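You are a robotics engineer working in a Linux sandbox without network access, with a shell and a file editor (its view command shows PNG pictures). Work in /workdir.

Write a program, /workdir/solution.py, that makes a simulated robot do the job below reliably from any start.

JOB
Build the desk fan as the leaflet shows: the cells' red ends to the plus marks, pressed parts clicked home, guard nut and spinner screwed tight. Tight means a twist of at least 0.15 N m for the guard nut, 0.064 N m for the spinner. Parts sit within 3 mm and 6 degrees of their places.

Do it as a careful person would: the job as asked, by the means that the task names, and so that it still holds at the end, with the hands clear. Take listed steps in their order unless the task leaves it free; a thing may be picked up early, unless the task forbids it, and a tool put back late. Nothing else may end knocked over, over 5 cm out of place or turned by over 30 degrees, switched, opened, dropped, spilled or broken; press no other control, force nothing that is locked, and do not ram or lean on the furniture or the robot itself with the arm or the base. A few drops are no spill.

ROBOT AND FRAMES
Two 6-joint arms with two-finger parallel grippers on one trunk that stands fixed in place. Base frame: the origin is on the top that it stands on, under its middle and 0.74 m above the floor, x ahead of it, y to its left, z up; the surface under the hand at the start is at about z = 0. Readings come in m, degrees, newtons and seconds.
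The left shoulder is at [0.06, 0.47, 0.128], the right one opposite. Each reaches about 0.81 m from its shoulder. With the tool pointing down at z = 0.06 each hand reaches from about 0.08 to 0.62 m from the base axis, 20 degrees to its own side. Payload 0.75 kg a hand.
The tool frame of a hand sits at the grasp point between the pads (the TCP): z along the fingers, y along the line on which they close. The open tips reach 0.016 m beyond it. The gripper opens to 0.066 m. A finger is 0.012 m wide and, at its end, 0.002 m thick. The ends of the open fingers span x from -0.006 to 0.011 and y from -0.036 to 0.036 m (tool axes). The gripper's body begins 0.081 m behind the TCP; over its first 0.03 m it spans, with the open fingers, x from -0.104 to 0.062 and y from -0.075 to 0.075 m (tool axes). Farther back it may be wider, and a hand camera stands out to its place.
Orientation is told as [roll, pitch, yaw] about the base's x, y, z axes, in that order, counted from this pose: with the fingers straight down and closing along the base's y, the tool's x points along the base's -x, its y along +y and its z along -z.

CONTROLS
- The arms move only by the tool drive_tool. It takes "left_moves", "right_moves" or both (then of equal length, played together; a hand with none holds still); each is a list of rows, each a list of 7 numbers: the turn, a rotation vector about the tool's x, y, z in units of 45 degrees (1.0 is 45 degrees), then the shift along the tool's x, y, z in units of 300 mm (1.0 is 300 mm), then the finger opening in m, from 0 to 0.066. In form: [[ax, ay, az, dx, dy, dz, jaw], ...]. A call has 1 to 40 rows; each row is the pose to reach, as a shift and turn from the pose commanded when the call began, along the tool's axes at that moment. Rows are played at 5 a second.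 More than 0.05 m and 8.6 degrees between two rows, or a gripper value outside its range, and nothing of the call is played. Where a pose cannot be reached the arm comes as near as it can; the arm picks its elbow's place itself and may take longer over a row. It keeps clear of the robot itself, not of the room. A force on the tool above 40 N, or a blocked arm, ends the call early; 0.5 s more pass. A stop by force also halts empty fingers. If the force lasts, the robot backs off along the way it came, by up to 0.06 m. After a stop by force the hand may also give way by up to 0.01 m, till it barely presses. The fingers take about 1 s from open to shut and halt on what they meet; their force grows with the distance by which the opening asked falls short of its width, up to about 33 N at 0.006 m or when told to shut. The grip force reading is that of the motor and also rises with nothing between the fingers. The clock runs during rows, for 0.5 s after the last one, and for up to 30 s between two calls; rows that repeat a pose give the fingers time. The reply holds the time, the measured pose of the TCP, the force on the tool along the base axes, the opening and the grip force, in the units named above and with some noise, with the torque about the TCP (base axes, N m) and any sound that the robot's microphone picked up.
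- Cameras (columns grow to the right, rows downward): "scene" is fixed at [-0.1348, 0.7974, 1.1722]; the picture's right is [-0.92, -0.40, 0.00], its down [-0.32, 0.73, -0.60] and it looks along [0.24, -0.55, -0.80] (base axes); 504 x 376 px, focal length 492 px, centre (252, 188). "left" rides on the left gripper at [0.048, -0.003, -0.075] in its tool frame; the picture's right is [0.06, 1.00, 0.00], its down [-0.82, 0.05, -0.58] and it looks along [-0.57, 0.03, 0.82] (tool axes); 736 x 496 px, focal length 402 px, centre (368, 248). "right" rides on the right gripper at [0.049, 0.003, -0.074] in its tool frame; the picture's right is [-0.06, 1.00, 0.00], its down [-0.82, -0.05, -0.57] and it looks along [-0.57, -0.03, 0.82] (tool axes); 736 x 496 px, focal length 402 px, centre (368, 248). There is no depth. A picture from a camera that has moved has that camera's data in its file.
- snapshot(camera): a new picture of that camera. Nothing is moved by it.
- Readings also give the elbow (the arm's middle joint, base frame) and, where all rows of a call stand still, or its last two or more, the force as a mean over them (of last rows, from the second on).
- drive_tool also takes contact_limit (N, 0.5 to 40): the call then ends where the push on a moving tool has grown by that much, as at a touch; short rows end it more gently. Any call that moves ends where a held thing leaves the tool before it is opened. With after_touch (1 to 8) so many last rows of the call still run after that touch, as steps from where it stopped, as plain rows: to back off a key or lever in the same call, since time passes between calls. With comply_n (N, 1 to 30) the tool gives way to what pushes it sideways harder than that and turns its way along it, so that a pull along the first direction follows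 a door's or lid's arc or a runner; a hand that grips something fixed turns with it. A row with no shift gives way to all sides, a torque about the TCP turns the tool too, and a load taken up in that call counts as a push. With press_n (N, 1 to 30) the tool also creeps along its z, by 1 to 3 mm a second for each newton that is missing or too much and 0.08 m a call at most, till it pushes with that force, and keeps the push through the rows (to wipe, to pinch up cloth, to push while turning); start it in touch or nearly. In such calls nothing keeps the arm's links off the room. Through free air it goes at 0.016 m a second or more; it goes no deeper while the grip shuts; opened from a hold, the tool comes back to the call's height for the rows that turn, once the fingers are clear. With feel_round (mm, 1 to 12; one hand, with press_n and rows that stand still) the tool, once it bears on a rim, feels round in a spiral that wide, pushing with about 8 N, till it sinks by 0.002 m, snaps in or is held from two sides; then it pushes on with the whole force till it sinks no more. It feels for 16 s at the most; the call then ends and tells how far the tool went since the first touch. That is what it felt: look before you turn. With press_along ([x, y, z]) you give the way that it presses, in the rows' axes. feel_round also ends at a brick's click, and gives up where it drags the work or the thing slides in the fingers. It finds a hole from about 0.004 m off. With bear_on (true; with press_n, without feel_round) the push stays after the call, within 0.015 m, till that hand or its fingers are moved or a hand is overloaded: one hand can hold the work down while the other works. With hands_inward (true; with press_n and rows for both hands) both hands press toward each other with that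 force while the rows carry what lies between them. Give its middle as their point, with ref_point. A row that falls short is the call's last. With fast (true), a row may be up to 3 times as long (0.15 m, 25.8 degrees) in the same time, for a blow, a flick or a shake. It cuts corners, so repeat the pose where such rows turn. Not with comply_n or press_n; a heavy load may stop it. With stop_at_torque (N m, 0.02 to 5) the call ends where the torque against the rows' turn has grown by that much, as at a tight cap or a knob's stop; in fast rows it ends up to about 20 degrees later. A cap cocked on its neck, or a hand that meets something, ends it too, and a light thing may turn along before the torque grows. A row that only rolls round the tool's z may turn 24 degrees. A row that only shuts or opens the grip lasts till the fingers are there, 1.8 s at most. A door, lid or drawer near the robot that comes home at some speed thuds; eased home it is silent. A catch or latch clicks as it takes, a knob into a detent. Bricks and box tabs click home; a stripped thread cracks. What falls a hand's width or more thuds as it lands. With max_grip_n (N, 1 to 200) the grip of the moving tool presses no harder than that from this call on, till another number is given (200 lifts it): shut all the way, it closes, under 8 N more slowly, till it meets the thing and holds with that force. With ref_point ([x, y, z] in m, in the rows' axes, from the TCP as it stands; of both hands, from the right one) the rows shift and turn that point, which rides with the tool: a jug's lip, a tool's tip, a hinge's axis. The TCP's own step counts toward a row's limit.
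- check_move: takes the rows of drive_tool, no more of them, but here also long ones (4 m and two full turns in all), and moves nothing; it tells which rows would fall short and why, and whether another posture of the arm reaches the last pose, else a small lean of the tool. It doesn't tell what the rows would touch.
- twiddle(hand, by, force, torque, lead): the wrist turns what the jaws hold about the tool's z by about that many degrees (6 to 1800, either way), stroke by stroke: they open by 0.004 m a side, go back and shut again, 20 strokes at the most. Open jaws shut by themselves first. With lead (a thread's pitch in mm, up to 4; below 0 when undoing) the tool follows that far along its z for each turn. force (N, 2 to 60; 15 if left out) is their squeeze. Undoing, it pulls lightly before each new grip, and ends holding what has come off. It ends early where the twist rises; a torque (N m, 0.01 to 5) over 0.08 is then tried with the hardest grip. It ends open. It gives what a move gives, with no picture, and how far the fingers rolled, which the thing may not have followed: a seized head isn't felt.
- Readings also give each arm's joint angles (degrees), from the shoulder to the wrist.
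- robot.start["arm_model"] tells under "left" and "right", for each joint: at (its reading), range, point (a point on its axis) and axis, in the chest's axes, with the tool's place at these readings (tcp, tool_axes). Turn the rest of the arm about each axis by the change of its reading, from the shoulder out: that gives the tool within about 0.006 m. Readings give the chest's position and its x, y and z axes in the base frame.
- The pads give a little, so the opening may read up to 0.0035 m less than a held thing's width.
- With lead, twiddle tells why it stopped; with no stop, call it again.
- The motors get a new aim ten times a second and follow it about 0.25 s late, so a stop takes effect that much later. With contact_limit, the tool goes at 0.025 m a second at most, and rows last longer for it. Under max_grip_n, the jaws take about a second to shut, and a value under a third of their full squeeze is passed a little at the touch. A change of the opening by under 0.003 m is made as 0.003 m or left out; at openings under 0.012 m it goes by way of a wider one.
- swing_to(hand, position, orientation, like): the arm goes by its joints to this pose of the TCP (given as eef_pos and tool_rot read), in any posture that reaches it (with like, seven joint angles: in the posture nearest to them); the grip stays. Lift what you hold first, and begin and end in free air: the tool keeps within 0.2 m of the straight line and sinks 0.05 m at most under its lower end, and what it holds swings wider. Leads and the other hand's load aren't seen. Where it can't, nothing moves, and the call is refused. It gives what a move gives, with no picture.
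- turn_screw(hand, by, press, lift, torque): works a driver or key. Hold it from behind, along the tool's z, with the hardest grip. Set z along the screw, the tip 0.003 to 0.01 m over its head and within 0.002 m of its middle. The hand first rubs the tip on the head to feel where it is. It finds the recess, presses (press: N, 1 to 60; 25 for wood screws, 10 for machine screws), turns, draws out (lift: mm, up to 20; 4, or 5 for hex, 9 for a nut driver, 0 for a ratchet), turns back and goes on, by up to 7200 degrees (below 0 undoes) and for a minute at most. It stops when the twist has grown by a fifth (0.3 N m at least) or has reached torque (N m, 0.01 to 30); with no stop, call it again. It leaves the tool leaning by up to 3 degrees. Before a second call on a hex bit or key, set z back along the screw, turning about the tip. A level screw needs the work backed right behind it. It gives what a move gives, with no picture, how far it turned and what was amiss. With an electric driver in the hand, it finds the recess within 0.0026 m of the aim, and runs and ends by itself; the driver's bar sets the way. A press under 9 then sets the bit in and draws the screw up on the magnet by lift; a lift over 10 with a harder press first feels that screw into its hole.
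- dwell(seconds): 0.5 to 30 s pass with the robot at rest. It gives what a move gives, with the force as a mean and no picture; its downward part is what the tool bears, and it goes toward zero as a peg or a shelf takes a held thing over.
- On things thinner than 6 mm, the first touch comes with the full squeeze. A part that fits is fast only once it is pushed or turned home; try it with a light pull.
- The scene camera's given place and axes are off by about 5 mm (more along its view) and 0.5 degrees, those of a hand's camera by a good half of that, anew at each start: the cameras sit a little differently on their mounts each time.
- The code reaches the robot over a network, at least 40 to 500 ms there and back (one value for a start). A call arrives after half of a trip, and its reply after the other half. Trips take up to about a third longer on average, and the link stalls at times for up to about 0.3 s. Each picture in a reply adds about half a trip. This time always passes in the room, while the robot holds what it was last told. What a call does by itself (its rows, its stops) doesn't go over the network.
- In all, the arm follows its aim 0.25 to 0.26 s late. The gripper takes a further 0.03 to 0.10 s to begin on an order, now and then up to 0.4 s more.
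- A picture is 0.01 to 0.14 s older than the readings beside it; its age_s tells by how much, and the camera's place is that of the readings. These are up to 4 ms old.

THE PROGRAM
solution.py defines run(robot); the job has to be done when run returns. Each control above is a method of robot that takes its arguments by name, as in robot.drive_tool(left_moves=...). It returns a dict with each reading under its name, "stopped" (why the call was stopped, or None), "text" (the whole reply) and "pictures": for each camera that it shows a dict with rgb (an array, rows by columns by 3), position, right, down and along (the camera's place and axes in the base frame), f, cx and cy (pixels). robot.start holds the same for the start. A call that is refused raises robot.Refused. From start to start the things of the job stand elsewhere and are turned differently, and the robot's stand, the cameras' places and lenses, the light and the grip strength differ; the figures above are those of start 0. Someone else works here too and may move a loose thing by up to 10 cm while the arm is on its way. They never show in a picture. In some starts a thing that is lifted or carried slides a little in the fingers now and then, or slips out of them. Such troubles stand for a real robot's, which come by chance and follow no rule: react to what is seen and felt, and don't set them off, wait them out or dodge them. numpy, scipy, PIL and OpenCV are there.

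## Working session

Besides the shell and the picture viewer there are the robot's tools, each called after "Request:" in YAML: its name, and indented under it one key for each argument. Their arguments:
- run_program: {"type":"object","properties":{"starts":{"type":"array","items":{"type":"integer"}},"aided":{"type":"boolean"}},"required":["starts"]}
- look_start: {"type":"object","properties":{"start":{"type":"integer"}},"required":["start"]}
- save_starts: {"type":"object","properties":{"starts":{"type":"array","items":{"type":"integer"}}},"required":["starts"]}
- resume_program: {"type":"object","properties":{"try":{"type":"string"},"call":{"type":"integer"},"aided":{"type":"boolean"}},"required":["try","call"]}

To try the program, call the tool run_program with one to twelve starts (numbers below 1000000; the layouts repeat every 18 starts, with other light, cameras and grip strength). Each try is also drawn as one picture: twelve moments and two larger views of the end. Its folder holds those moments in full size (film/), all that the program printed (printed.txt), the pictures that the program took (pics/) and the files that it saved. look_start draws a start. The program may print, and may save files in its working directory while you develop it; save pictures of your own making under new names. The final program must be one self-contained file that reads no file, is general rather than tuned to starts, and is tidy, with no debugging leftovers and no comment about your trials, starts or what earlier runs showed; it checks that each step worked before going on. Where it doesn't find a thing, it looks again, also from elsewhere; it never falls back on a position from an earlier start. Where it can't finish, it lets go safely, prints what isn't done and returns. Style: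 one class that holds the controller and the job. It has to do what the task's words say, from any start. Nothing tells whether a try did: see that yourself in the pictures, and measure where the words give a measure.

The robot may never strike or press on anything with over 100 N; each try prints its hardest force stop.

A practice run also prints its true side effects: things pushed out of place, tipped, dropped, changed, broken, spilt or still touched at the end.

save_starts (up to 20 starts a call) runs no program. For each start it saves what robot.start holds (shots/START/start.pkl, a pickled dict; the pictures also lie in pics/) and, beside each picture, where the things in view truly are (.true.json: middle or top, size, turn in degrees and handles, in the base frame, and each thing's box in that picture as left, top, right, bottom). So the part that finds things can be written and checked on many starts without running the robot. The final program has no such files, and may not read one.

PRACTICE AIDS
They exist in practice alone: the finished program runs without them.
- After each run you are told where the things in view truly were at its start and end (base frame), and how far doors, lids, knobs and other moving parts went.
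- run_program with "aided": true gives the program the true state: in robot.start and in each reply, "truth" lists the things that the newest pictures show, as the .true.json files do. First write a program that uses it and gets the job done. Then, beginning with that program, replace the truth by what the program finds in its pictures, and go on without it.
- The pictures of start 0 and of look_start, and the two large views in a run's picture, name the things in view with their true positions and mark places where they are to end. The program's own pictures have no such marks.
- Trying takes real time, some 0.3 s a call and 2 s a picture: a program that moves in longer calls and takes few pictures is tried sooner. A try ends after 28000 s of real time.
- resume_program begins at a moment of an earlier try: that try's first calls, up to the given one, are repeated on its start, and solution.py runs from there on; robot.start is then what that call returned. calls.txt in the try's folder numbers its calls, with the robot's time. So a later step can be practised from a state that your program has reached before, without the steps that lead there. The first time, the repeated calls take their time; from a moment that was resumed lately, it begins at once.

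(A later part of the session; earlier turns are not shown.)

Request:
run_program:
  starts: [252,253,258,260,261,263,264,266,269]
  aided: true

```text
start 252: the program ran to its end; ended at 2286 s after 1095 calls; force stops 0; side effects: none; picture: runs/029_start252/film.png
truly, at the start (base frame, m): weighted foot middle [0.365, 0.078, 0.017], turned -88.0 degrees; back guard middle [0.401, 0.257, 0.022], turned -91.0 degrees; three-blade propeller middle [0.319, 0.436, 0.01], turned 154.0 degrees; front guard middle [0.393, -0.105, 0.021], turned -86.0 degrees; long cell middle [0.202, 0.291, 0.009], turned 166.0 degrees; long cell middle [0.135, 0.03, 0.009], turned 43.0 degrees; battery lid middle [0.15, 0.124, 0.009], turned 155.0 degrees; speed knob middle [0.216, 0.339, 0.007], turned 164.0 degrees; yoke middle [0.155, -0.051, 0.029], turned -52.0 degrees; motor pod middle [0.209, -0.362, 0.044], turned 18.0 degrees; guard nut middle [0.131, -0.199, 0.006], turned -144.0 degrees; spinner middle [0.121, -0.275, 0.008], turned 92.0 degrees; rim clip middle [0.465, 0.015, 0.007], turned 144.0 degrees; centre cap middle [0.42, -0.284, 0.005], turned 126.0 degrees; long cell rest middle [0.275, 0.205, 0.004], turned -90.0 degrees; yoke rest middle [0.275, -0.065, 0.006], turned -90.0 degrees
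truly, at the end (base frame, m): weighted foot middle [0.271, 0.03, 0.017], turned 178.0 degrees; back guard middle [0.27, -0.002, 0.114], turned 178.0 degrees; three-blade propeller middle [0.269, -0.007, 0.119], turned 178.0 degrees; front guard middle [0.27, -0.003, 0.145], turned 178.0 degrees; battery lid middle [0.272, 0.06, 0.024], turned 178.0 degrees; speed knob middle [0.221, -0.022, 0.029], turned 122.0 degrees; yoke middle [0.27, -0.002, 0.05], turned 178.0 degrees; motor pod middle [0.27, -0.002, 0.092], turned -2.0 degrees; guard nut middle [0.27, -0.002, 0.101], turned 169.0 degrees; spinner middle [0.27, -0.002, 0.137], turned 59.0 degrees; rim clip middle [0.193, 0.001, 0.135], turned -35.0 degrees; rim clip middle [0.347, -0.005, 0.135], turned -180.0 degrees; centre cap middle [0.27, -0.003, 0.165], turned -176.0 degrees; scent pad middle [0.31, 0.58, 0.005], turned -90.0 degrees; scent cap middle [0.365, 0.615, 0.007], turned -90.0 degrees; long cell rest middle [0.275, 0.205, 0.004], turned -90.0 degrees
Trouble with fitting the second cell: the cell sits askew.
Trouble with fitting the clip: the clip does not go in.
Trouble with fitting the clip: the clip is not where it was.
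The fan is built.

start 253: the program ran to its end; ended at 404 s after 196 calls; force stops 0; side effects: none; picture: runs/029_start253/film.png
truly, at the start (base frame, m): weighted foot middle [0.365, 0.08, 0.017], turned -87.0 degrees; back guard middle [0.415, 0.255, 0.022], turned -90.0 degrees; three-blade propeller middle [0.492, 0.446, 0.01], turned -124.0 degrees; front guard middle [0.415, -0.115, 0.021], turned -90.0 degrees; long cell middle [0.21, -0.132, 0.009], turned 143.0 degrees; long cell middle [0.268, 0.359, 0.009], turned 100.0 degrees; battery lid middle [0.208, 0.068, 0.009], turned -46.0 degrees; speed knob middle [0.172, 0.219, 0.007], turned 117.0 degrees; yoke middle [0.515, -0.281, 0.029], turned 164.0 degrees; motor pod middle [0.294, -0.215, 0.044], turned 99.0 degrees; guard nut middle [0.489, -0.388, 0.006], turned -138.0 degrees; spinner middle [0.393, -0.243, 0.008], turned -105.0 degrees; rim clip middle [0.435, -0.264, 0.007], turned -15.0 degrees; centre cap middle [0.158, -0.205, 0.005], turned -63.0 degrees; yoke rest middle [0.275, -0.065, 0.006], turned -90.0 degrees; desk fan leaflet middle [0.589, 0.07, 0.133], turned -90.0 degrees
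truly, at the end (base frame, m): weighted foot middle [0.248, 0.038, 0.017], turned -180.0 degrees; back guard middle [0.415, 0.255, 0.022], turned -90.0 degrees; three-blade propeller middle [0.492, 0.446, 0.01], turned -124.0 degrees; front guard middle [0.415, -0.115, 0.021], turned -90.0 degrees; long cell middle [0.336, 0.086, 0.019], turned -173.0 degrees; long cell middle [0.268, 0.359, 0.009], turned 100.0 degrees; battery lid middle [0.126, 0.158, 0.009], turned -45.0 degrees; speed knob middle [0.172, 0.219, 0.007], turned 117.0 degrees; yoke middle [0.515, -0.281, 0.029], turned 164.0 degrees; motor pod middle [0.294, -0.215, 0.044], turned 99.0 degrees; guard nut middle [0.489, -0.388, 0.006], turned -138.0 degrees; spinner middle [0.393, -0.243, 0.008], turned -105.0 degrees; rim clip middle [0.214, -0.309, 0.007], turned -2.0 degrees; rim clip middle [0.435, -0.264, 0.007], turned -15.0 degrees; centre cap middle [0.158, -0.205, 0.005], turned -63.0 degrees; long cell rest middle [0.275, 0.205, 0.004], turned -90.0 degrees
Trouble with fitting the cell: the cell is not where it was.
Trouble with fitting the cell: the cell sits askew.
Trouble with fitting the cell: the cell slipped out of the fingers.
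Trouble with fitting the cell: the cell is not where it was.
Trouble with fitting the cell: the cell is not where it was.
Trouble with fitting the cell: the cell is not where it was.
Trouble with fitting the cell: the cell is not where it was.
Trouble with fitting the cell: the cell is not where it was.
Not done: fitting the cell, fitting the second cell, fitting the lid, fitting the knob, fitting the yoke, fitting the pod, fitting the back guard, fitting the nut, fitting the propeller, fitting the spinner, fitting the front guard, fitting the clip, fitting the second clip, fitting the cap.

start 258: the program ran to its end; ended at 2140 s after 1111 calls; force stops 0; side effects: none; picture: runs/029_start258/film.png
truly, at the start (base frame, m): weighted foot middle [0.307, 0.025, 0.017], turned -97.0 degrees; back guard middle [0.365, 0.205, 0.022], turned -90.0 degrees; three-blade propeller middle [0.369, 0.409, 0.01], turned -82.0 degrees; front guard middle [0.349, -0.196, 0.021], turned -97.0 degrees; long cell middle [0.253, 0.343, 0.009], turned 60.0 degrees; long cell middle [0.102, 0.059, 0.009], turned 114.0 degrees; battery lid middle [0.061, 0.284, 0.009], turned -112.0 degrees; speed knob middle [0.205, 0.223, 0.007], turned 13.0 degrees; yoke middle [0.153, -0.032, 0.029], turned -178.0 degrees; motor pod middle [0.071, -0.271, 0.044], turned -42.0 degrees; guard nut middle [0.242, -0.398, 0.006], turned 134.0 degrees; spinner middle [0.441, -0.429, 0.008], turned 143.0 degrees; rim clip middle [0.052, -0.149, 0.007], turned -124.0 degrees; rim clip middle [0.28, -0.326, 0.007], turned -56.0 degrees; centre cap middle [0.138, -0.119, 0.005], turned 57.0 degrees; desk fan leaflet middle [0.539, 0.02, 0.133], turned -90.0 degrees
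truly, at the end (base frame, m): weighted foot middle [0.271, 0.035, 0.017], turned 179.0 degrees; back guard middle [0.27, 0.002, 0.114], turned 179.0 degrees; three-blade propeller middle [0.266, 0.004, 0.119], turned 61.0 degrees; front guard middle [0.27, 0.002, 0.145], turned 179.0 degrees; battery lid middle [0.271, 0.065, 0.024], turned -1.0 degrees; speed knob middle [0.221, -0.018, 0.029], turned -8.0 degrees; yoke middle [0.27, 0.002, 0.05], turned 179.0 degrees; motor pod middle [0.27, 0.002, 0.092], turned 179.0 degrees; guard nut middle [0.27, 0.002, 0.101], turned 149.0 degrees; spinner middle [0.27, 0.002, 0.137], turned 142.0 degrees; rim clip middle [0.193, 0.004, 0.135], turned -24.0 degrees; rim clip middle [0.347, 0.001, 0.135], turned 82.0 degrees; centre cap middle [0.27, 0.002, 0.165], turned 32.0 degrees; scent cap middle [0.315, 0.565, 0.007], turned -90.0 degrees; speed wheel middle [0.26, 0.6, 0.006], turned -90.0 degrees; back grille middle [0.395, 0.58, 0.015], turned -90.0 degrees
Trouble with fitting the propeller: the propeller is not where it was.
Trouble with fitting the propeller: the propeller does not go in.
Trouble with fitting the propeller: the propeller does not go in.
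Trouble with fitting the propeller: the propeller does not go in.
Trouble with fitting the second clip: the clip does not go in.
The fan is built.

start 260: the program ran to its end; ended at 558 s after 295 calls; force stops 10, the hardest at 51 N; side effects: df cell1 is still touched; picture: runs/029_start260/film.png
truly, at the start (base frame, m): weighted foot middle [0.373, 0.076, 0.017], turned -4.0 degrees; back guard middle [0.415, 0.255, 0.022], turned -90.0 degrees; three-blade propeller middle [0.373, 0.47, 0.01], turned -154.0 degrees; front guard middle [0.397, -0.116, 0.021], turned 94.0 degrees; long cell middle [0.239, -0.007, 0.009], turned -170.0 degrees; long cell middle [0.096, 0.349, 0.009], turned 115.0 degrees; battery lid middle [0.219, 0.306, 0.009], turned -38.0 degrees; speed knob middle [0.253, 0.404, 0.007], turned -64.0 degrees; yoke middle [0.097, -0.217, 0.029], turned -6.0 degrees; motor pod middle [0.499, -0.337, 0.044], turned -109.0 degrees; guard nut middle [0.17, -0.169, 0.006], turned 176.0 degrees; spinner middle [0.429, -0.243, 0.008], turned -82.0 degrees; rim clip middle [0.342, -0.38, 0.007], turned -129.0 degrees; rim clip middle [0.359, -0.238, 0.007], turned 120.0 degrees; centre cap middle [0.104, 0.011, 0.005], turned 165.0 degrees; long cell rest middle [0.275, 0.205, 0.004], turned -90.0 degrees
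truly, at the end (base frame, m): weighted foot middle [0.252, 0.034, 0.017], turned 179.0 degrees; back guard middle [0.415, 0.255, 0.022], turned -90.0 degrees; three-blade propeller middle [0.373, 0.47, 0.01], turned -154.0 degrees; front guard middle [0.397, -0.116, 0.021], turned 94.0 degrees; long cell middle [0.252, 0.077, 0.02], turned 179.0 degrees; long cell middle [0.099, 0.349, 0.059], turned 117.0 degrees; speed knob middle [0.253, 0.404, 0.007], turned -64.0 degrees; yoke middle [0.097, -0.217, 0.029], turned -6.0 degrees; motor pod middle [0.499, -0.337, 0.044], turned -109.0 degrees; guard nut middle [0.17, -0.169, 0.006], turned 176.0 degrees; spinner middle [0.429, -0.243, 0.008], turned -82.0 degrees; rim clip middle [0.342, -0.38, 0.007], turned -129.0 degrees; rim clip middle [0.359, -0.238, 0.007], turned 120.0 degrees; centre cap middle [0.104, 0.011, 0.005], turned 165.0 degrees; long cell rest middle [0.275, 0.205, 0.004], turned -90.0 degrees; speed wheel middle [0.31, 0.65, 0.006], turned -90.0 degrees
Trouble with fitting the cell: the cell cannot reach its place as it is held.
Trouble with fitting the second cell: the cell has tipped in the fingers.
Trouble with fitting the second cell: the cell has tipped in the fingers.
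Trouble with fitting the second cell: the left hand does not get to its place.
Trouble with fitting the second cell: the left arm was held up on its way.
Trouble with fitting the second cell: the left arm was held up on its way.
Trouble with fitting the second cell: the left arm was held up on its way.
Trouble with fitting the second cell: the left arm was held up on its way.
Trouble with fitting the second cell: the left arm was held up on its way.
Not done: fitting the second cell, fitting the lid, fitting the knob, fitting the yoke, fitting the pod, fitting the back guard, fitting the nut, fitting the propeller, fitting the spinner, fitting the front guard, fitting the clip, fitting the second clip, fitting the cap.

start 261: the program ran to its end; ended at 2254 s after 1178 calls; force stops 3, the hardest at 40 N; side effects: none; picture: runs/029_start261/film.png
truly, at the start (base frame, m): weighted foot middle [0.365, 0.026, 0.017], turned -98.0 degrees; back guard middle [0.465, 0.205, 0.022], turned -90.0 degrees; three-blade propeller middle [0.561, 0.434, 0.01], turned 77.0 degrees; front guard middle [0.437, -0.183, 0.021], turned -92.0 degrees; long cell middle [0.299, 0.41, 0.009], turned 176.0 degrees; long cell middle [0.351, 0.261, 0.009], turned 179.0 degrees; battery lid middle [0.217, 0.074, 0.009], turned 4.0 degrees; speed knob middle [0.224, 0.146, 0.007], turned 136.0 degrees; yoke middle [0.224, -0.126, 0.029], turned -4.0 degrees; motor pod middle [0.377, -0.458, 0.044], turned -30.0 degrees; guard nut middle [0.536, -0.329, 0.006], turned 59.0 degrees; spinner middle [0.307, -0.192, 0.008], turned -138.0 degrees; rim clip middle [0.302, -0.323, 0.007], turned -129.0 degrees; rim clip middle [0.49, -0.053, 0.007], turned 107.0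 degrees; centre cap middle [0.444, -0.328, 0.005], turned -131.0 degrees; yoke rest middle [0.325, -0.115, 0.006], turned -90.0 degrees
truly, at the end (base frame, m): weighted foot middle [0.237, 0.031, 0.017], turned 175.0 degrees; back guard middle [0.234, -0.002, 0.114], turned 174.0 degrees; three-blade propeller middle [0.231, 0.0, 0.119], turned 56.0 degrees; front guard middle [0.234, -0.002, 0.145], turned -6.0 degrees; battery lid middle [0.24, 0.06, 0.024], turned -5.0 degrees; speed knob middle [0.184, -0.019, 0.029], turned 113.0 degrees; yoke middle [0.234, -0.002, 0.05], turned -5.0 degrees; motor pod middle [0.234, -0.002, 0.092], turned -5.0 degrees; guard nut middle [0.234, -0.002, 0.101], turned 91.0 degrees; spinner middle [0.234, -0.002, 0.137], turned -118.0 degrees; rim clip middle [0.311, -0.01, 0.135], turned -171.0 degrees; rim clip middle [0.158, 0.006, 0.135], turned 60.0 degrees; centre cap middle [0.234, -0.002, 0.165], turned -76.0 degrees; scent pad middle [0.36, 0.53, 0.005], turned -90.0 degrees; speed wheel middle [0.36, 0.6, 0.006], turned -90.0 degrees; scent cap middle [0.415, 0.565, 0.007], turned -90.0 degrees
Trouble with placing the foot: the left arm was held up on its way.
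Trouble with placing the foot: the left arm was held up on its way.
Trouble with placing the foot: the left arm was held up on its way.
Trouble with fitting the cell: the cell does not go in.
Trouble with fitting the cell: the cell does not go in.
Trouble with fitting the back guard: the back guard sits askew.
Trouble with fitting the nut: the fan had moved.
Trouble with fitting the clip: the clip does not go in.
The fan is built.

start 263: the program ran to its end; ended at 179 s after 85 calls; force stops 8, the hardest at 40 N; side effects: none; picture: runs/029_start263/film.png
truly, at the start (base frame, m): weighted foot middle [0.384, 0.011, 0.017], turned -90.0 degrees; back guard middle [0.455, 0.238, 0.022], turned -88.0 degrees; three-blade propeller middle [0.547, 0.448, 0.01], turned 36.0 degrees; front guard middle [0.451, -0.173, 0.021], turned -97.0 degrees; long cell middle [0.493, -0.017, 0.009], turned -98.0 degrees; long cell middle [0.181, 0.067, 0.009], turned -22.0 degrees; battery lid middle [0.206, 0.356, 0.009], turned 23.0 degrees; yoke middle [0.41, -0.319, 0.029], turned -106.0 degrees; motor pod middle [0.211, -0.278, 0.044], turned -71.0 degrees; guard nut middle [0.228, -0.384, 0.006], turned -164.0 degrees; spinner middle [0.305, -0.27, 0.008], turned -120.0 degrees; rim clip middle [0.328, -0.228, 0.007], turned -12.0 degrees; rim clip middle [0.574, -0.257, 0.007], turned -91.0 degrees; centre cap middle [0.566, -0.335, 0.005], turned -148.0 degrees; long cell rest middle [0.325, 0.155, 0.004], turned -90.0 degrees; yoke rest middle [0.325, -0.115, 0.006], turned -90.0 degrees
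truly, at the end (base frame, m): weighted foot middle [0.23, -0.044, 0.017], turned 0.0 degrees; back guard middle [0.455, 0.238, 0.022], turned -88.0 degrees; three-blade propeller middle [0.547, 0.448, 0.01], turned 36.0 degrees; front guard middle [0.451, -0.173, 0.021], turned -97.0 degrees; long cell middle [0.493, -0.017, 0.009], turned -98.0 degrees; long cell middle [0.181, 0.067, 0.009], turned -22.0 degrees; battery lid middle [0.206, 0.356, 0.009], turned 23.0 degrees; speed knob middle [0.268, 0.221, 0.007], turned -177.0 degrees; yoke middle [0.41, -0.319, 0.029], turned -106.0 degrees; motor pod middle [0.211, -0.278, 0.044], turned -71.0 degrees; guard nut middle [0.228, -0.384, 0.006], turned -164.0 degrees; spinner middle [0.305, -0.27, 0.008], turned -120.0 degrees; rim clip middle [0.328, -0.228, 0.007], turned -12.0 degrees; centre cap middle [0.566, -0.335, 0.005], turned -148.0 degrees; scent pad middle [0.36, 0.53, 0.005], turned -90.0 degrees; speed wheel middle [0.36, 0.6, 0.006], turned -90.0 degrees
Trouble with placing the foot: the left arm was held up on its way.
Trouble with placing the foot: the left arm was held up on its way.
Trouble with placing the foot: the left arm was held up on its way.
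Trouble with placing the foot: the left arm was held up on its way.
Trouble with placing the foot: the left arm was held up on its way.
Trouble with placing the foot: the left arm was held up on its way.
Trouble with placing the foot: the left arm was held up on its way.
Trouble with placing the foot: the left arm was held up on its way.
Not done: placing the foot, fitting the cell, fitting the second cell, fitting the lid, fitting the knob, fitting the yoke, fitting the pod, fitting the back guard, fitting the nut, fitting the propeller, fitting the spinner, fitting the front guard, fitting the clip, fitting the second clip, fitting the cap.

start 264: the program ran to its end; ended at 2043 s after 1011 calls; force stops 2, the hardest at 40 N; side effects: none; picture: runs/029_start264/film.png
truly, at the start (base frame, m): weighted foot middle [0.392, 0.068, 0.017], turned -88.0 degrees; back guard middle [0.415, 0.255, 0.022], turned -90.0 degrees; three-blade propeller middle [0.513, 0.429, 0.01], turned 55.0 degrees; front guard middle [0.515, -0.272, 0.021], turned -166.0 degrees; long cell middle [0.28, 0.452, 0.009], turned -4.0 degrees; long cell middle [0.197, 0.116, 0.009], turned 134.0 degrees; battery lid middle [0.285, 0.336, 0.009], turned 92.0 degrees; speed knob middle [0.131, 0.321, 0.007], turned -61.0 degrees; yoke middle [0.197, -0.063, 0.029], turned 173.0 degrees; motor pod middle [0.217, 0.026, 0.044], turned 177.0 degrees; guard nut middle [0.316, -0.407, 0.006], turned 94.0 degrees; spinner middle [0.369, -0.261, 0.008], turned -124.0 degrees; rim clip middle [0.308, -0.168, 0.007], turned 156.0 degrees; centre cap middle [0.361, -0.155, 0.005], turned -56.0 degrees; yoke rest middle [0.275, -0.065, 0.006], turned -90.0 degrees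; long cell rest middle [0.275, 0.205, 0.004], turned -90.0 degrees
truly, at the end (base frame, m): weighted foot middle [0.24, 0.04, 0.017], turned 178.0 degrees; back guard middle [0.239, 0.007, 0.114], turned 178.0 degrees; three-blade propeller middle [0.235, 0.009, 0.119], turned 59.0 degrees; front guard middle [0.239, 0.007, 0.145], turned -2.0 degrees; battery lid middle [0.241, 0.07, 0.024], turned 178.0 degrees; speed knob middle [0.19, -0.013, 0.029], turned -84.0 degrees; yoke middle [0.239, 0.007, 0.05], turned 178.0 degrees; motor pod middle [0.239, 0.007, 0.092], turned 178.0 degrees; guard nut middle [0.239, 0.007, 0.101], turned 108.0 degrees; spinner middle [0.239, 0.007, 0.137], turned -84.0 degrees; rim clip middle [0.316, 0.004, 0.135], turned -80.0 degrees; centre cap middle [0.239, 0.007, 0.165], turned -22.0 degrees; scent pad middle [0.31, 0.58, 0.005], turned -90.0 degrees; scent cap middle [0.365, 0.615, 0.007], turned -90.0 degrees; speed wheel middle [0.31, 0.65, 0.006], turned -90.0 degrees; long cell rest middle [0.275, 0.205, 0.004], turned -90.0 degrees
Trouble with placing the foot: the foot is not where it was.
Trouble with placing the foot: the left arm was held up on its way.
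Trouble with placing the foot: the left arm was held up on its way.
The fan is built.

start 266: the program ran to its end; ended at 1682 s after 962 calls; force stops 0; side effects: none; picture: runs/029_start266/film.png
truly, at the start (base frame, m): weighted foot middle [0.274, 0.082, 0.017], turned -83.0 degrees; back guard middle [0.315, 0.255, 0.022], turned -90.0 degrees; three-blade propeller middle [0.378, 0.482, 0.01], turned 99.0 degrees; front guard middle [0.315, -0.115, 0.021], turned -90.0 degrees; long cell middle [0.203, 0.215, 0.013], turned -77.0 degrees; long cell middle [0.196, -0.14, 0.009], turned 27.0 degrees; battery lid middle [0.248, 0.437, 0.009], turned 82.0 degrees; speed knob middle [0.081, 0.273, 0.007], turned -122.0 degrees; yoke middle [0.074, 0.134, 0.029], turned -172.0 degrees; motor pod middle [0.085, -0.119, 0.044], turned -54.0 degrees; guard nut middle [0.186, -0.22, 0.006], turned -116.0 degrees; spinner middle [0.167, 0.024, 0.008], turned 27.0 degrees; rim clip middle [0.209, -0.364, 0.007], turned 129.0 degrees; rim clip middle [0.414, -0.226, 0.007], turned -71.0 degrees; centre cap middle [0.303, -0.305, 0.005], turned 126.0 degrees; desk fan leaflet middle [0.49, 0.074, 0.133], turned -90.0 degrees
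truly, at the end (base frame, m): weighted foot middle [0.222, 0.047, 0.017], turned 179.0 degrees; back guard middle [0.222, 0.014, 0.114], turned 180.0 degrees; three-blade propeller middle [0.218, 0.016, 0.119], turned 60.0 degrees; front guard middle [0.222, 0.014, 0.145], turned 180.0 degrees; battery lid middle [0.223, 0.077, 0.024], turned 179.0 degrees; speed knob middle [0.174, -0.006, 0.029], turned -121.0 degrees; yoke middle [0.222, 0.014, 0.05], turned -1.0 degrees; motor pod middle [0.222, 0.014, 0.092], turned -1.0 degrees; guard nut middle [0.222, 0.014, 0.101], turned -118.0 degrees; spinner middle [0.222, 0.014, 0.137], turned 18.0 degrees; rim clip middle [0.299, 0.014, 0.135], turned -91.0 degrees; rim clip middle [0.145, 0.015, 0.135], turned -92.0 degrees; centre cap middle [0.222, 0.014, 0.165], turned 166.0 degrees; scent pad middle [0.21, 0.58, 0.005], turned -90.0 degrees; scent cap middle [0.265, 0.615, 0.007], turned -90.0 degrees; back grille middle [0.345, 0.63, 0.015], turned -90.0 degrees
The fan is built.

start 269: the program ran to its end; ended at 1810 s after 1062 calls; force stops 0; side effects: none; picture: runs/029_start269/film.png
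truly, at the start (base frame, m): weighted foot middle [0.365, 0.07, 0.017], turned -4.0 degrees; back guard middle [0.403, 0.256, 0.022], turned -87.0 degrees; three-blade propeller middle [0.579, 0.425, 0.01], turned -173.0 degrees; front guard middle [0.403, -0.118, 0.021], turned -83.0 degrees; long cell middle [0.225, 0.397, 0.009], turned 168.0 degrees; long cell middle [0.325, 0.455, 0.009], turned 173.0 degrees; battery lid middle [0.164, 0.065, 0.009], turned -140.0 degrees; speed knob middle [0.17, 0.288, 0.007], turned 14.0 degrees; yoke middle [0.182, 0.154, 0.029], turned 159.0 degrees; motor pod middle [0.126, -0.05, 0.044], turned -1.0 degrees; guard nut middle [0.563, -0.187, 0.006], turned -125.0 degrees; spinner middle [0.42, -0.298, 0.008], turned -72.0 degrees; rim clip middle [0.463, -0.273, 0.007], turned 68.0 degrees; rim clip middle [0.277, -0.141, 0.007], turned 153.0 degrees; centre cap middle [0.272, -0.203, 0.005], turned 100.0 degrees; long cell rest middle [0.275, 0.205, 0.004], turned -90.0 degrees
truly, at the end (base frame, m): weighted foot middle [0.241, 0.028, 0.017], turned 173.0 degrees; back guard middle [0.237, -0.005, 0.114], turned 173.0 degrees; three-blade propeller middle [0.234, -0.002, 0.119], turned 54.0 degrees; front guard middle [0.237, -0.005, 0.145], turned 173.0 degrees; battery lid middle [0.244, 0.058, 0.024], turned -7.0 degrees; speed knob middle [0.187, -0.02, 0.029], turned -12.0 degrees; yoke middle [0.237, -0.005, 0.05], turned 173.0 degrees; motor pod middle [0.237, -0.005, 0.092], turned 173.0 degrees; guard nut middle [0.237, -0.005, 0.101], turned 13.0 degrees; spinner middle [0.237, -0.005, 0.137], turned -16.0 degrees; rim clip middle [0.313, -0.014, 0.135], turned 42.0 degrees; rim clip middle [0.16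, 0.004, 0.135], turned 166.0 degrees; centre cap middle [0.237, -0.005, 0.165], turned 115.0 degrees; scent pad middle [0.31, 0.58, 0.005], turned -90.0 degrees; scent cap middle [0.365, 0.615, 0.007], turned -90.0 degrees; speed wheel middle [0.31, 0.65, 0.006], turned -90.0 degrees
Trouble with fitting the yoke: the yoke slipped out of the fingers at its place.
Trouble with fitting the nut: the nut does not go in.
The fan is built.
```

```bash
cd /workdir; sort -k2 -n dev/mem.txt | tail -1; cut -c1-210 runs/029_start263/dev.txt | head -60
```

```text
10:17:21 2126 1858
[0 t0 r0 p0] ===== survey
[28 t59 r227 p12] walls [442, 731] fixtures [[22, 3, 99, 48], [325, 154, 54, 78], [325, -114, 45, 36], [360, 531, 15, 15], [498, 553, 12, 33], [627, -27, 21, 21]]
[28 t59 r227 p12] ===== place_foot
[28 t59 r228 p12] site [230. -10.] 0.0 []
[28 t59 r228 p12] choose foot [384.2  11.3   0. ] left lean 10 gap 44 score 9.0 q [-50.  47.  53.  -7.  72.  42.]
[31 t100 r252 p13]   sight foot 0.97 0.95 500  [0.2 0.6 0.1]
[33 t102 r255 p14]   sight foot 0.93 0.89 500  [-0.1  0.4 -0.1]
[46 t119 r268 p15]   held 0.82 436 [ 0.6  0.2  0.2 -0.2 -0.2  0.1] gap 24.2
   #47 drive_tool {'stopped': 'stopped in row 3 (left hand): the force on the tool passed its limit at 40 N (the readings are from after the stop); the commanded pose is now the measured one'}
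   SETBACK the left arm was held up on its way
[49 t123 r274 p15] RECOVER after the left arm was held up on its way
   #50 drive_tool {'stopped': 'stopped in row 4 (left hand): the force on the tool passed its limit at 40 N (the readings are from after the stop); the commanded pose is now the measured one'}
   SETBACK the left arm was held up on its way
[52 t128 r278 p15] RECOVER after the left arm was held up on its way
   #53 drive_tool {'stopped': 'stopped in row 3 (left hand): the force on the tool passed its limit at 40 N (the readings are from after the stop); the commanded pose is now the measured one'}
   SETBACK the left arm was held up on its way
[55 t132 r282 p15] RECOVER after the left arm was held up on its way
   #56 drive_tool {'stopped': 'stopped in row 4 (left hand): the force on the tool passed its limit at 40 N (the readings are from after the stop); the commanded pose is now the measured one'}
   SETBACK the left arm was held up on its way
[58 t136 r287 p15] RECOVER after the left arm was held up on its way
   #59 drive_tool {'stopped': 'stopped in row 3 (left hand): the force on the tool passed its limit at 40 N (the readings are from after the stop); the commanded pose is now the measured one'}
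   SETBACK the left arm was held up on its way
[61 t140 r291 p15] RECOVER after the left arm was held up on its way
   #62 drive_tool {'stopped': 'stopped in row 3 (left hand): the force on the tool passed its limit at 40 N (the readings are from after the stop); the commanded pose is now the measured one'}
   SETBACK the left arm was held up on its way
[64 t144 r294 p15] RECOVER after the left arm was held up on its way
   #65 drive_tool {'stopped': 'stopped in row 3 (left hand): the force on the tool passed its limit at 40 N (the readings are from after the stop); the commanded pose is now the measured one'}
   SETBACK the left arm was held up on its way
[67 t148 r299 p15] RECOVER after the left arm was held up on its way
   #68 drive_tool {'stopped': 'stopped in row 3 (left hand): the force on the tool passed its limit at 40 N (the readings are from after the stop); the commanded pose is now the measured one'}
   SETBACK the left arm was held up on its way
[72 t158 r311 p16]   held 0.93 448 [-0.7  0.1  3.2 -0.6 -5.9 -0. ] gap 24.2
[84 t175 r328 p17]   sight foot 0.98 0.97 500  [-0.1  0.1 -0.1]
[85 t179 r331 p17] END [('placing the foot', 'place_foot')] cpu 50.83
```

```bash
cd /workdir; sed -n '/===== cell0/,$p' runs/029_start253/dev.txt | cut -c1-200 | head -70
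```

```text
[92 t220 r366 p30] ===== cell0
[92 t220 r366 p30] choose cell [ 207.4 -131.5    0. ] right lean 0 gap 38 score 13.2 q [ 67.  14. 113.   0.  53. -76.]
[94 t223 r370 p31]   sight cell 0.86 0.96 250  [ 1.4  0.9 -0. ]
[96 t226 r372 p32]   sight cell 0.00 0.00 250 BAD [ 3.6 -1.  -2.5]
[96 t226 r373 p32]   sight cell 0.14 0.17 264 BAD [27.4 -9.6 -0.7]
[96 t226 r373 p32]   sight cell 0.14 0.17 264 BAD [27.4 -9.6 -0.7]
   SETBACK the cell is not where it was
[96 t226 r373 p32] RECOVER after the cell is not where it was
[100 t234 r379 p33] stock ['cell'] [('cell', array([179., -82.,   0.]))]
[100 t234 r379 p33] choose cell [179.4 -81.6   0. ] right lean 0 gap 38 score 13.3 q [ 73.  20. 104.   0.  56. -70.]
[102 t238 r382 p34]   sight cell 0.86 0.97 248  [-0.8  2.4 -0.3]
[104 t241 r384 p35]   sight cell 0.85 0.88 248  [-0.4  0.2  0.4]
[112 t251 r394 p36]   held 0.78 206 [ 0.3 -0.   0.4 -0.1  0.1 -0.3] gap 16.5
[114 t255 r398 p37]   fan  foot 0.99/350 [ 0.   0.6 -1.1  0.1]
[116 t258 r402 p38]   held 0.68 206 [ 0.   0.   0.1  0.1  0.1 -0. ] gap 16.5
[116 t258 r402 p38]   fan  foot 0.94/350 [ 0.6  0.5 -0.5  0. ]
[118 t260 r405 p39]   held 0.66 206 [ 0.  -0.1  0.1  0.1  0.1 -0.3] gap 16.5
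[118 t260 r405 p39]   fan  foot 0.97/350 [ 0.2  0.3 -0.4  0. ]
[127 t274 r420 p39]   push r 4 [-0.5 -2.3  7.5] F [ -3. -11.   1.] 13.8(0.7)
[128 t276 r423 p39]   push r 7 [ 0.7 -2.1  3.8] F [ -3. -12.   6.] 
[129 t278 r425 p39]   push r 11 [ 0.9 -1.3  1.4] F [ 8. 20. 18.] 
[130 t279 r427 p39]   push r 15 [ 0.8 -1.3  0.9] F [ 0. -3. 18.] 
[131 t281 r430 p39]   push r 19 [ 0.8 -1.  -0.1] F [ 6.  9. 23.] 
[132 t283 r432 p39]   push r 23 [ 0.4 -1.3 -2.2] F [ 5. 11. 25.] 
[133 t285 r434 p39]   push r 27 [ 0.1 -1.1 -6.6] F [ 7. 16. 27.] 
[134 t285 r437 p40]   held 0.80 156 [-4.1 -0.  -3.2 -0.4 -9.8 -1.2] gap 16.5
[138 t292 r444 p41]   fan  foot 0.95/350 cell 0.92/202 [-0.4 -0.3 -0.1 -0.1] miss cell [ 0.1  0.8  3.8  1.  -2.9  2.8] rise 0.0
[140 t297 r448 p42]   fan  foot 0.95/350 cell 0.93/198 [ 0.1 -0.8  1.5  0. ] miss cell [-1.4 -3.3 -1.9  0.  -1.9 -0.2] rise 0.0
   SETBACK the cell sits askew
[140 t297 r448 p42] RECOVER after the cell sits askew
[143 t300 r451 p43]   fan NOMATCH  [0. 0. 0. 0.] miss cell [0. 0. 0. 0. 0. 0.] rise 0.0
[146 t309 r458 p44]   fan  foot 0.91/350 [ 0.4 -1.   1.2 -0.2]
[148 t311 r460 p45]   fan  foot 0.93/350 ? 0.88/241 [-1.   0.  -0.1  0.1] miss cell [-2.   4.3 -1.3 -0.6 -2.5  7.6] rise 0.0
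[150 t316 r464 p46]   fan  foot 0.93/350 ? 0.86/260 [ 0.  -0.2 -0.3 -0.1] miss cell [ 0.7  0.7  2.8 -0.1 -6.9  3.3] rise 0.0
[150 t316 r465 p46] choose cell [242.4  80.   13.8] left lean 0 gap 23 score 7.9 q [-61.  25.  93.  -7.  65. -62.]
[152 t320 r468 p47]   fan  foot 0.93/350 ? 0.85/230 [ 0.5 -0.7 -1.1  0. ] miss cell [-0.5  0.2 -0.8 -0.6 -3.5  3.1] rise 0.0
[154 t322 r471 p48]   fan  foot 0.91/350 ? 0.80/245 [-0.   0.  -0.4  0. ] miss cell [-1.3  0.4 -1.9  0.5 -3.5  3.5] rise 0.0
[162 t333 r482 p49]   held 0.72 201 [ 1.   0.1 -2.7  0.1  2.8  1. ] gap 16.5
   #163 drive_tool {'stopped': 'stopped in row 8 (left hand): the held thing left the tool; the commanded pose is now the measured one'}
   SETBACK the cell slipped out of the fingers
[165 t340 r486 p49] RECOVER after the cell slipped out of the fingers
[169 t346 r491 p50] stock ['cell'] [('cell', array([336.,  78.,   0.]))]
[169 t346 r491 p50] choose cell [336.   78.4   0. ] left lean 0 gap 38 score 13.2 q [-54.  32.  84.   0.  65. -77.]
[171 t350 r495 p51]   sight cell 0.20 0.21 177 BAD [ 3.2 -1.4  2.4]
[171 t350 r495 p51]   sight cell 0.20 0.21 177 BAD [ 3.2 -1.4  2.4]
[171 t350 r495 p51]   sight cell 0.21 0.22 178 BAD [ 3.1 -1.4  1.9]
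   SETBACK the cell is not where it was
[171 t350 r495 p51] RECOVER after the cell is not where it was
[175 t358 r501 p52] stock ['cell'] [('cell', array([334.,  77.,   0.]))]
[175 t358 r501 p52] choose cell [334.2  77.4   0. ] left lean 0 gap 38 score 13.2 q [-55.  32.  84.   0.  65. -77.]
[177 t363 r504 p53]   sight cell 0.20 0.21 176 BAD [ 1.1 -1.7  2. ]
[177 t363 r504 p53]   sight cell 0.20 0.21 176 BAD [ 1.1 -1.7  2. ]
[177 t363 r504 p53]   sight cell 0.22 0.22 176 BAD [ 1.3 -1.7  2.1]
   SETBACK the cell is not where it was
[177 t363 r504 p53] RECOVER after the cell is not where it was
[181 t370 r511 p54] stock ['cell'] [('cell', array([334.,  77.,   0.]))]
[181 t370 r511 p54] choose cell [334.1  77.3   0. ] left lean 0 gap 38 score 13.2 q [-55.  32.  84.   0.  65. -76.]
[183 t375 r514 p55]   sight cell 0.23 0.24 172 BAD [ 1.3 -2.1  3. ]
[183 t375 r514 p55]   sight cell 0.23 0.24 172 BAD [ 1.3 -2.1  3. ]
[183 t375 r514 p55]   sight cell 0.22 0.22 174 BAD [ 0.8 -2.1  2.3]
   SETBACK the cell is not where it was
[183 t375 r514 p55] RECOVER after the cell is not where it was
[187 t382 r521 p56] stock ['cell'] [('cell', array([334.,  78.,   0.]))]
[187 t382 r521 p56] choose cell [334.2  77.9   0. ] left lean 0 gap 38 score 13.2 q [-55.  32.  84.   0.  65. -77.]
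[189 t387 r525 p57]   sight cell 0.22 0.22 176 BAD [ 1.2 -1.4  2.4]
[189 t387 r525 p57]   sight cell 0.22 0.22 176 BAD [ 1.2 -1.4  2.4]
[189 t387 r525 p57]   sight cell 0.21 0.22 177 BAD [ 0.8 -1.2  2.8]
   SETBACK the cell is not where it was
[189 t387 r525 p57] RECOVER after the cell is not where it was
[193 t394 r533 p58] stock ['cell'] [('cell', array([334.,  78.,   0.]))]
```

```bash
cd /workdir; wc -l src/*.py; ls runs | tail -15
```

```text
   117 src/10_geometry.py
   144 src/20_solids.py
   221 src/30_parts.py
   231 src/40_vision.py
   196 src/45_search.py
   203 src/50_arm.py
   507 src/60_builder.py
   478 src/70_job.py
     2 src/80_run.py
  2099 total
028_start232
028_start233
028_start239
028_start241
028_start242
028_start248
029_start252
029_start253
029_start258
029_start260
029_start261
029_start263
029_start264
029_start266
029_start269
```

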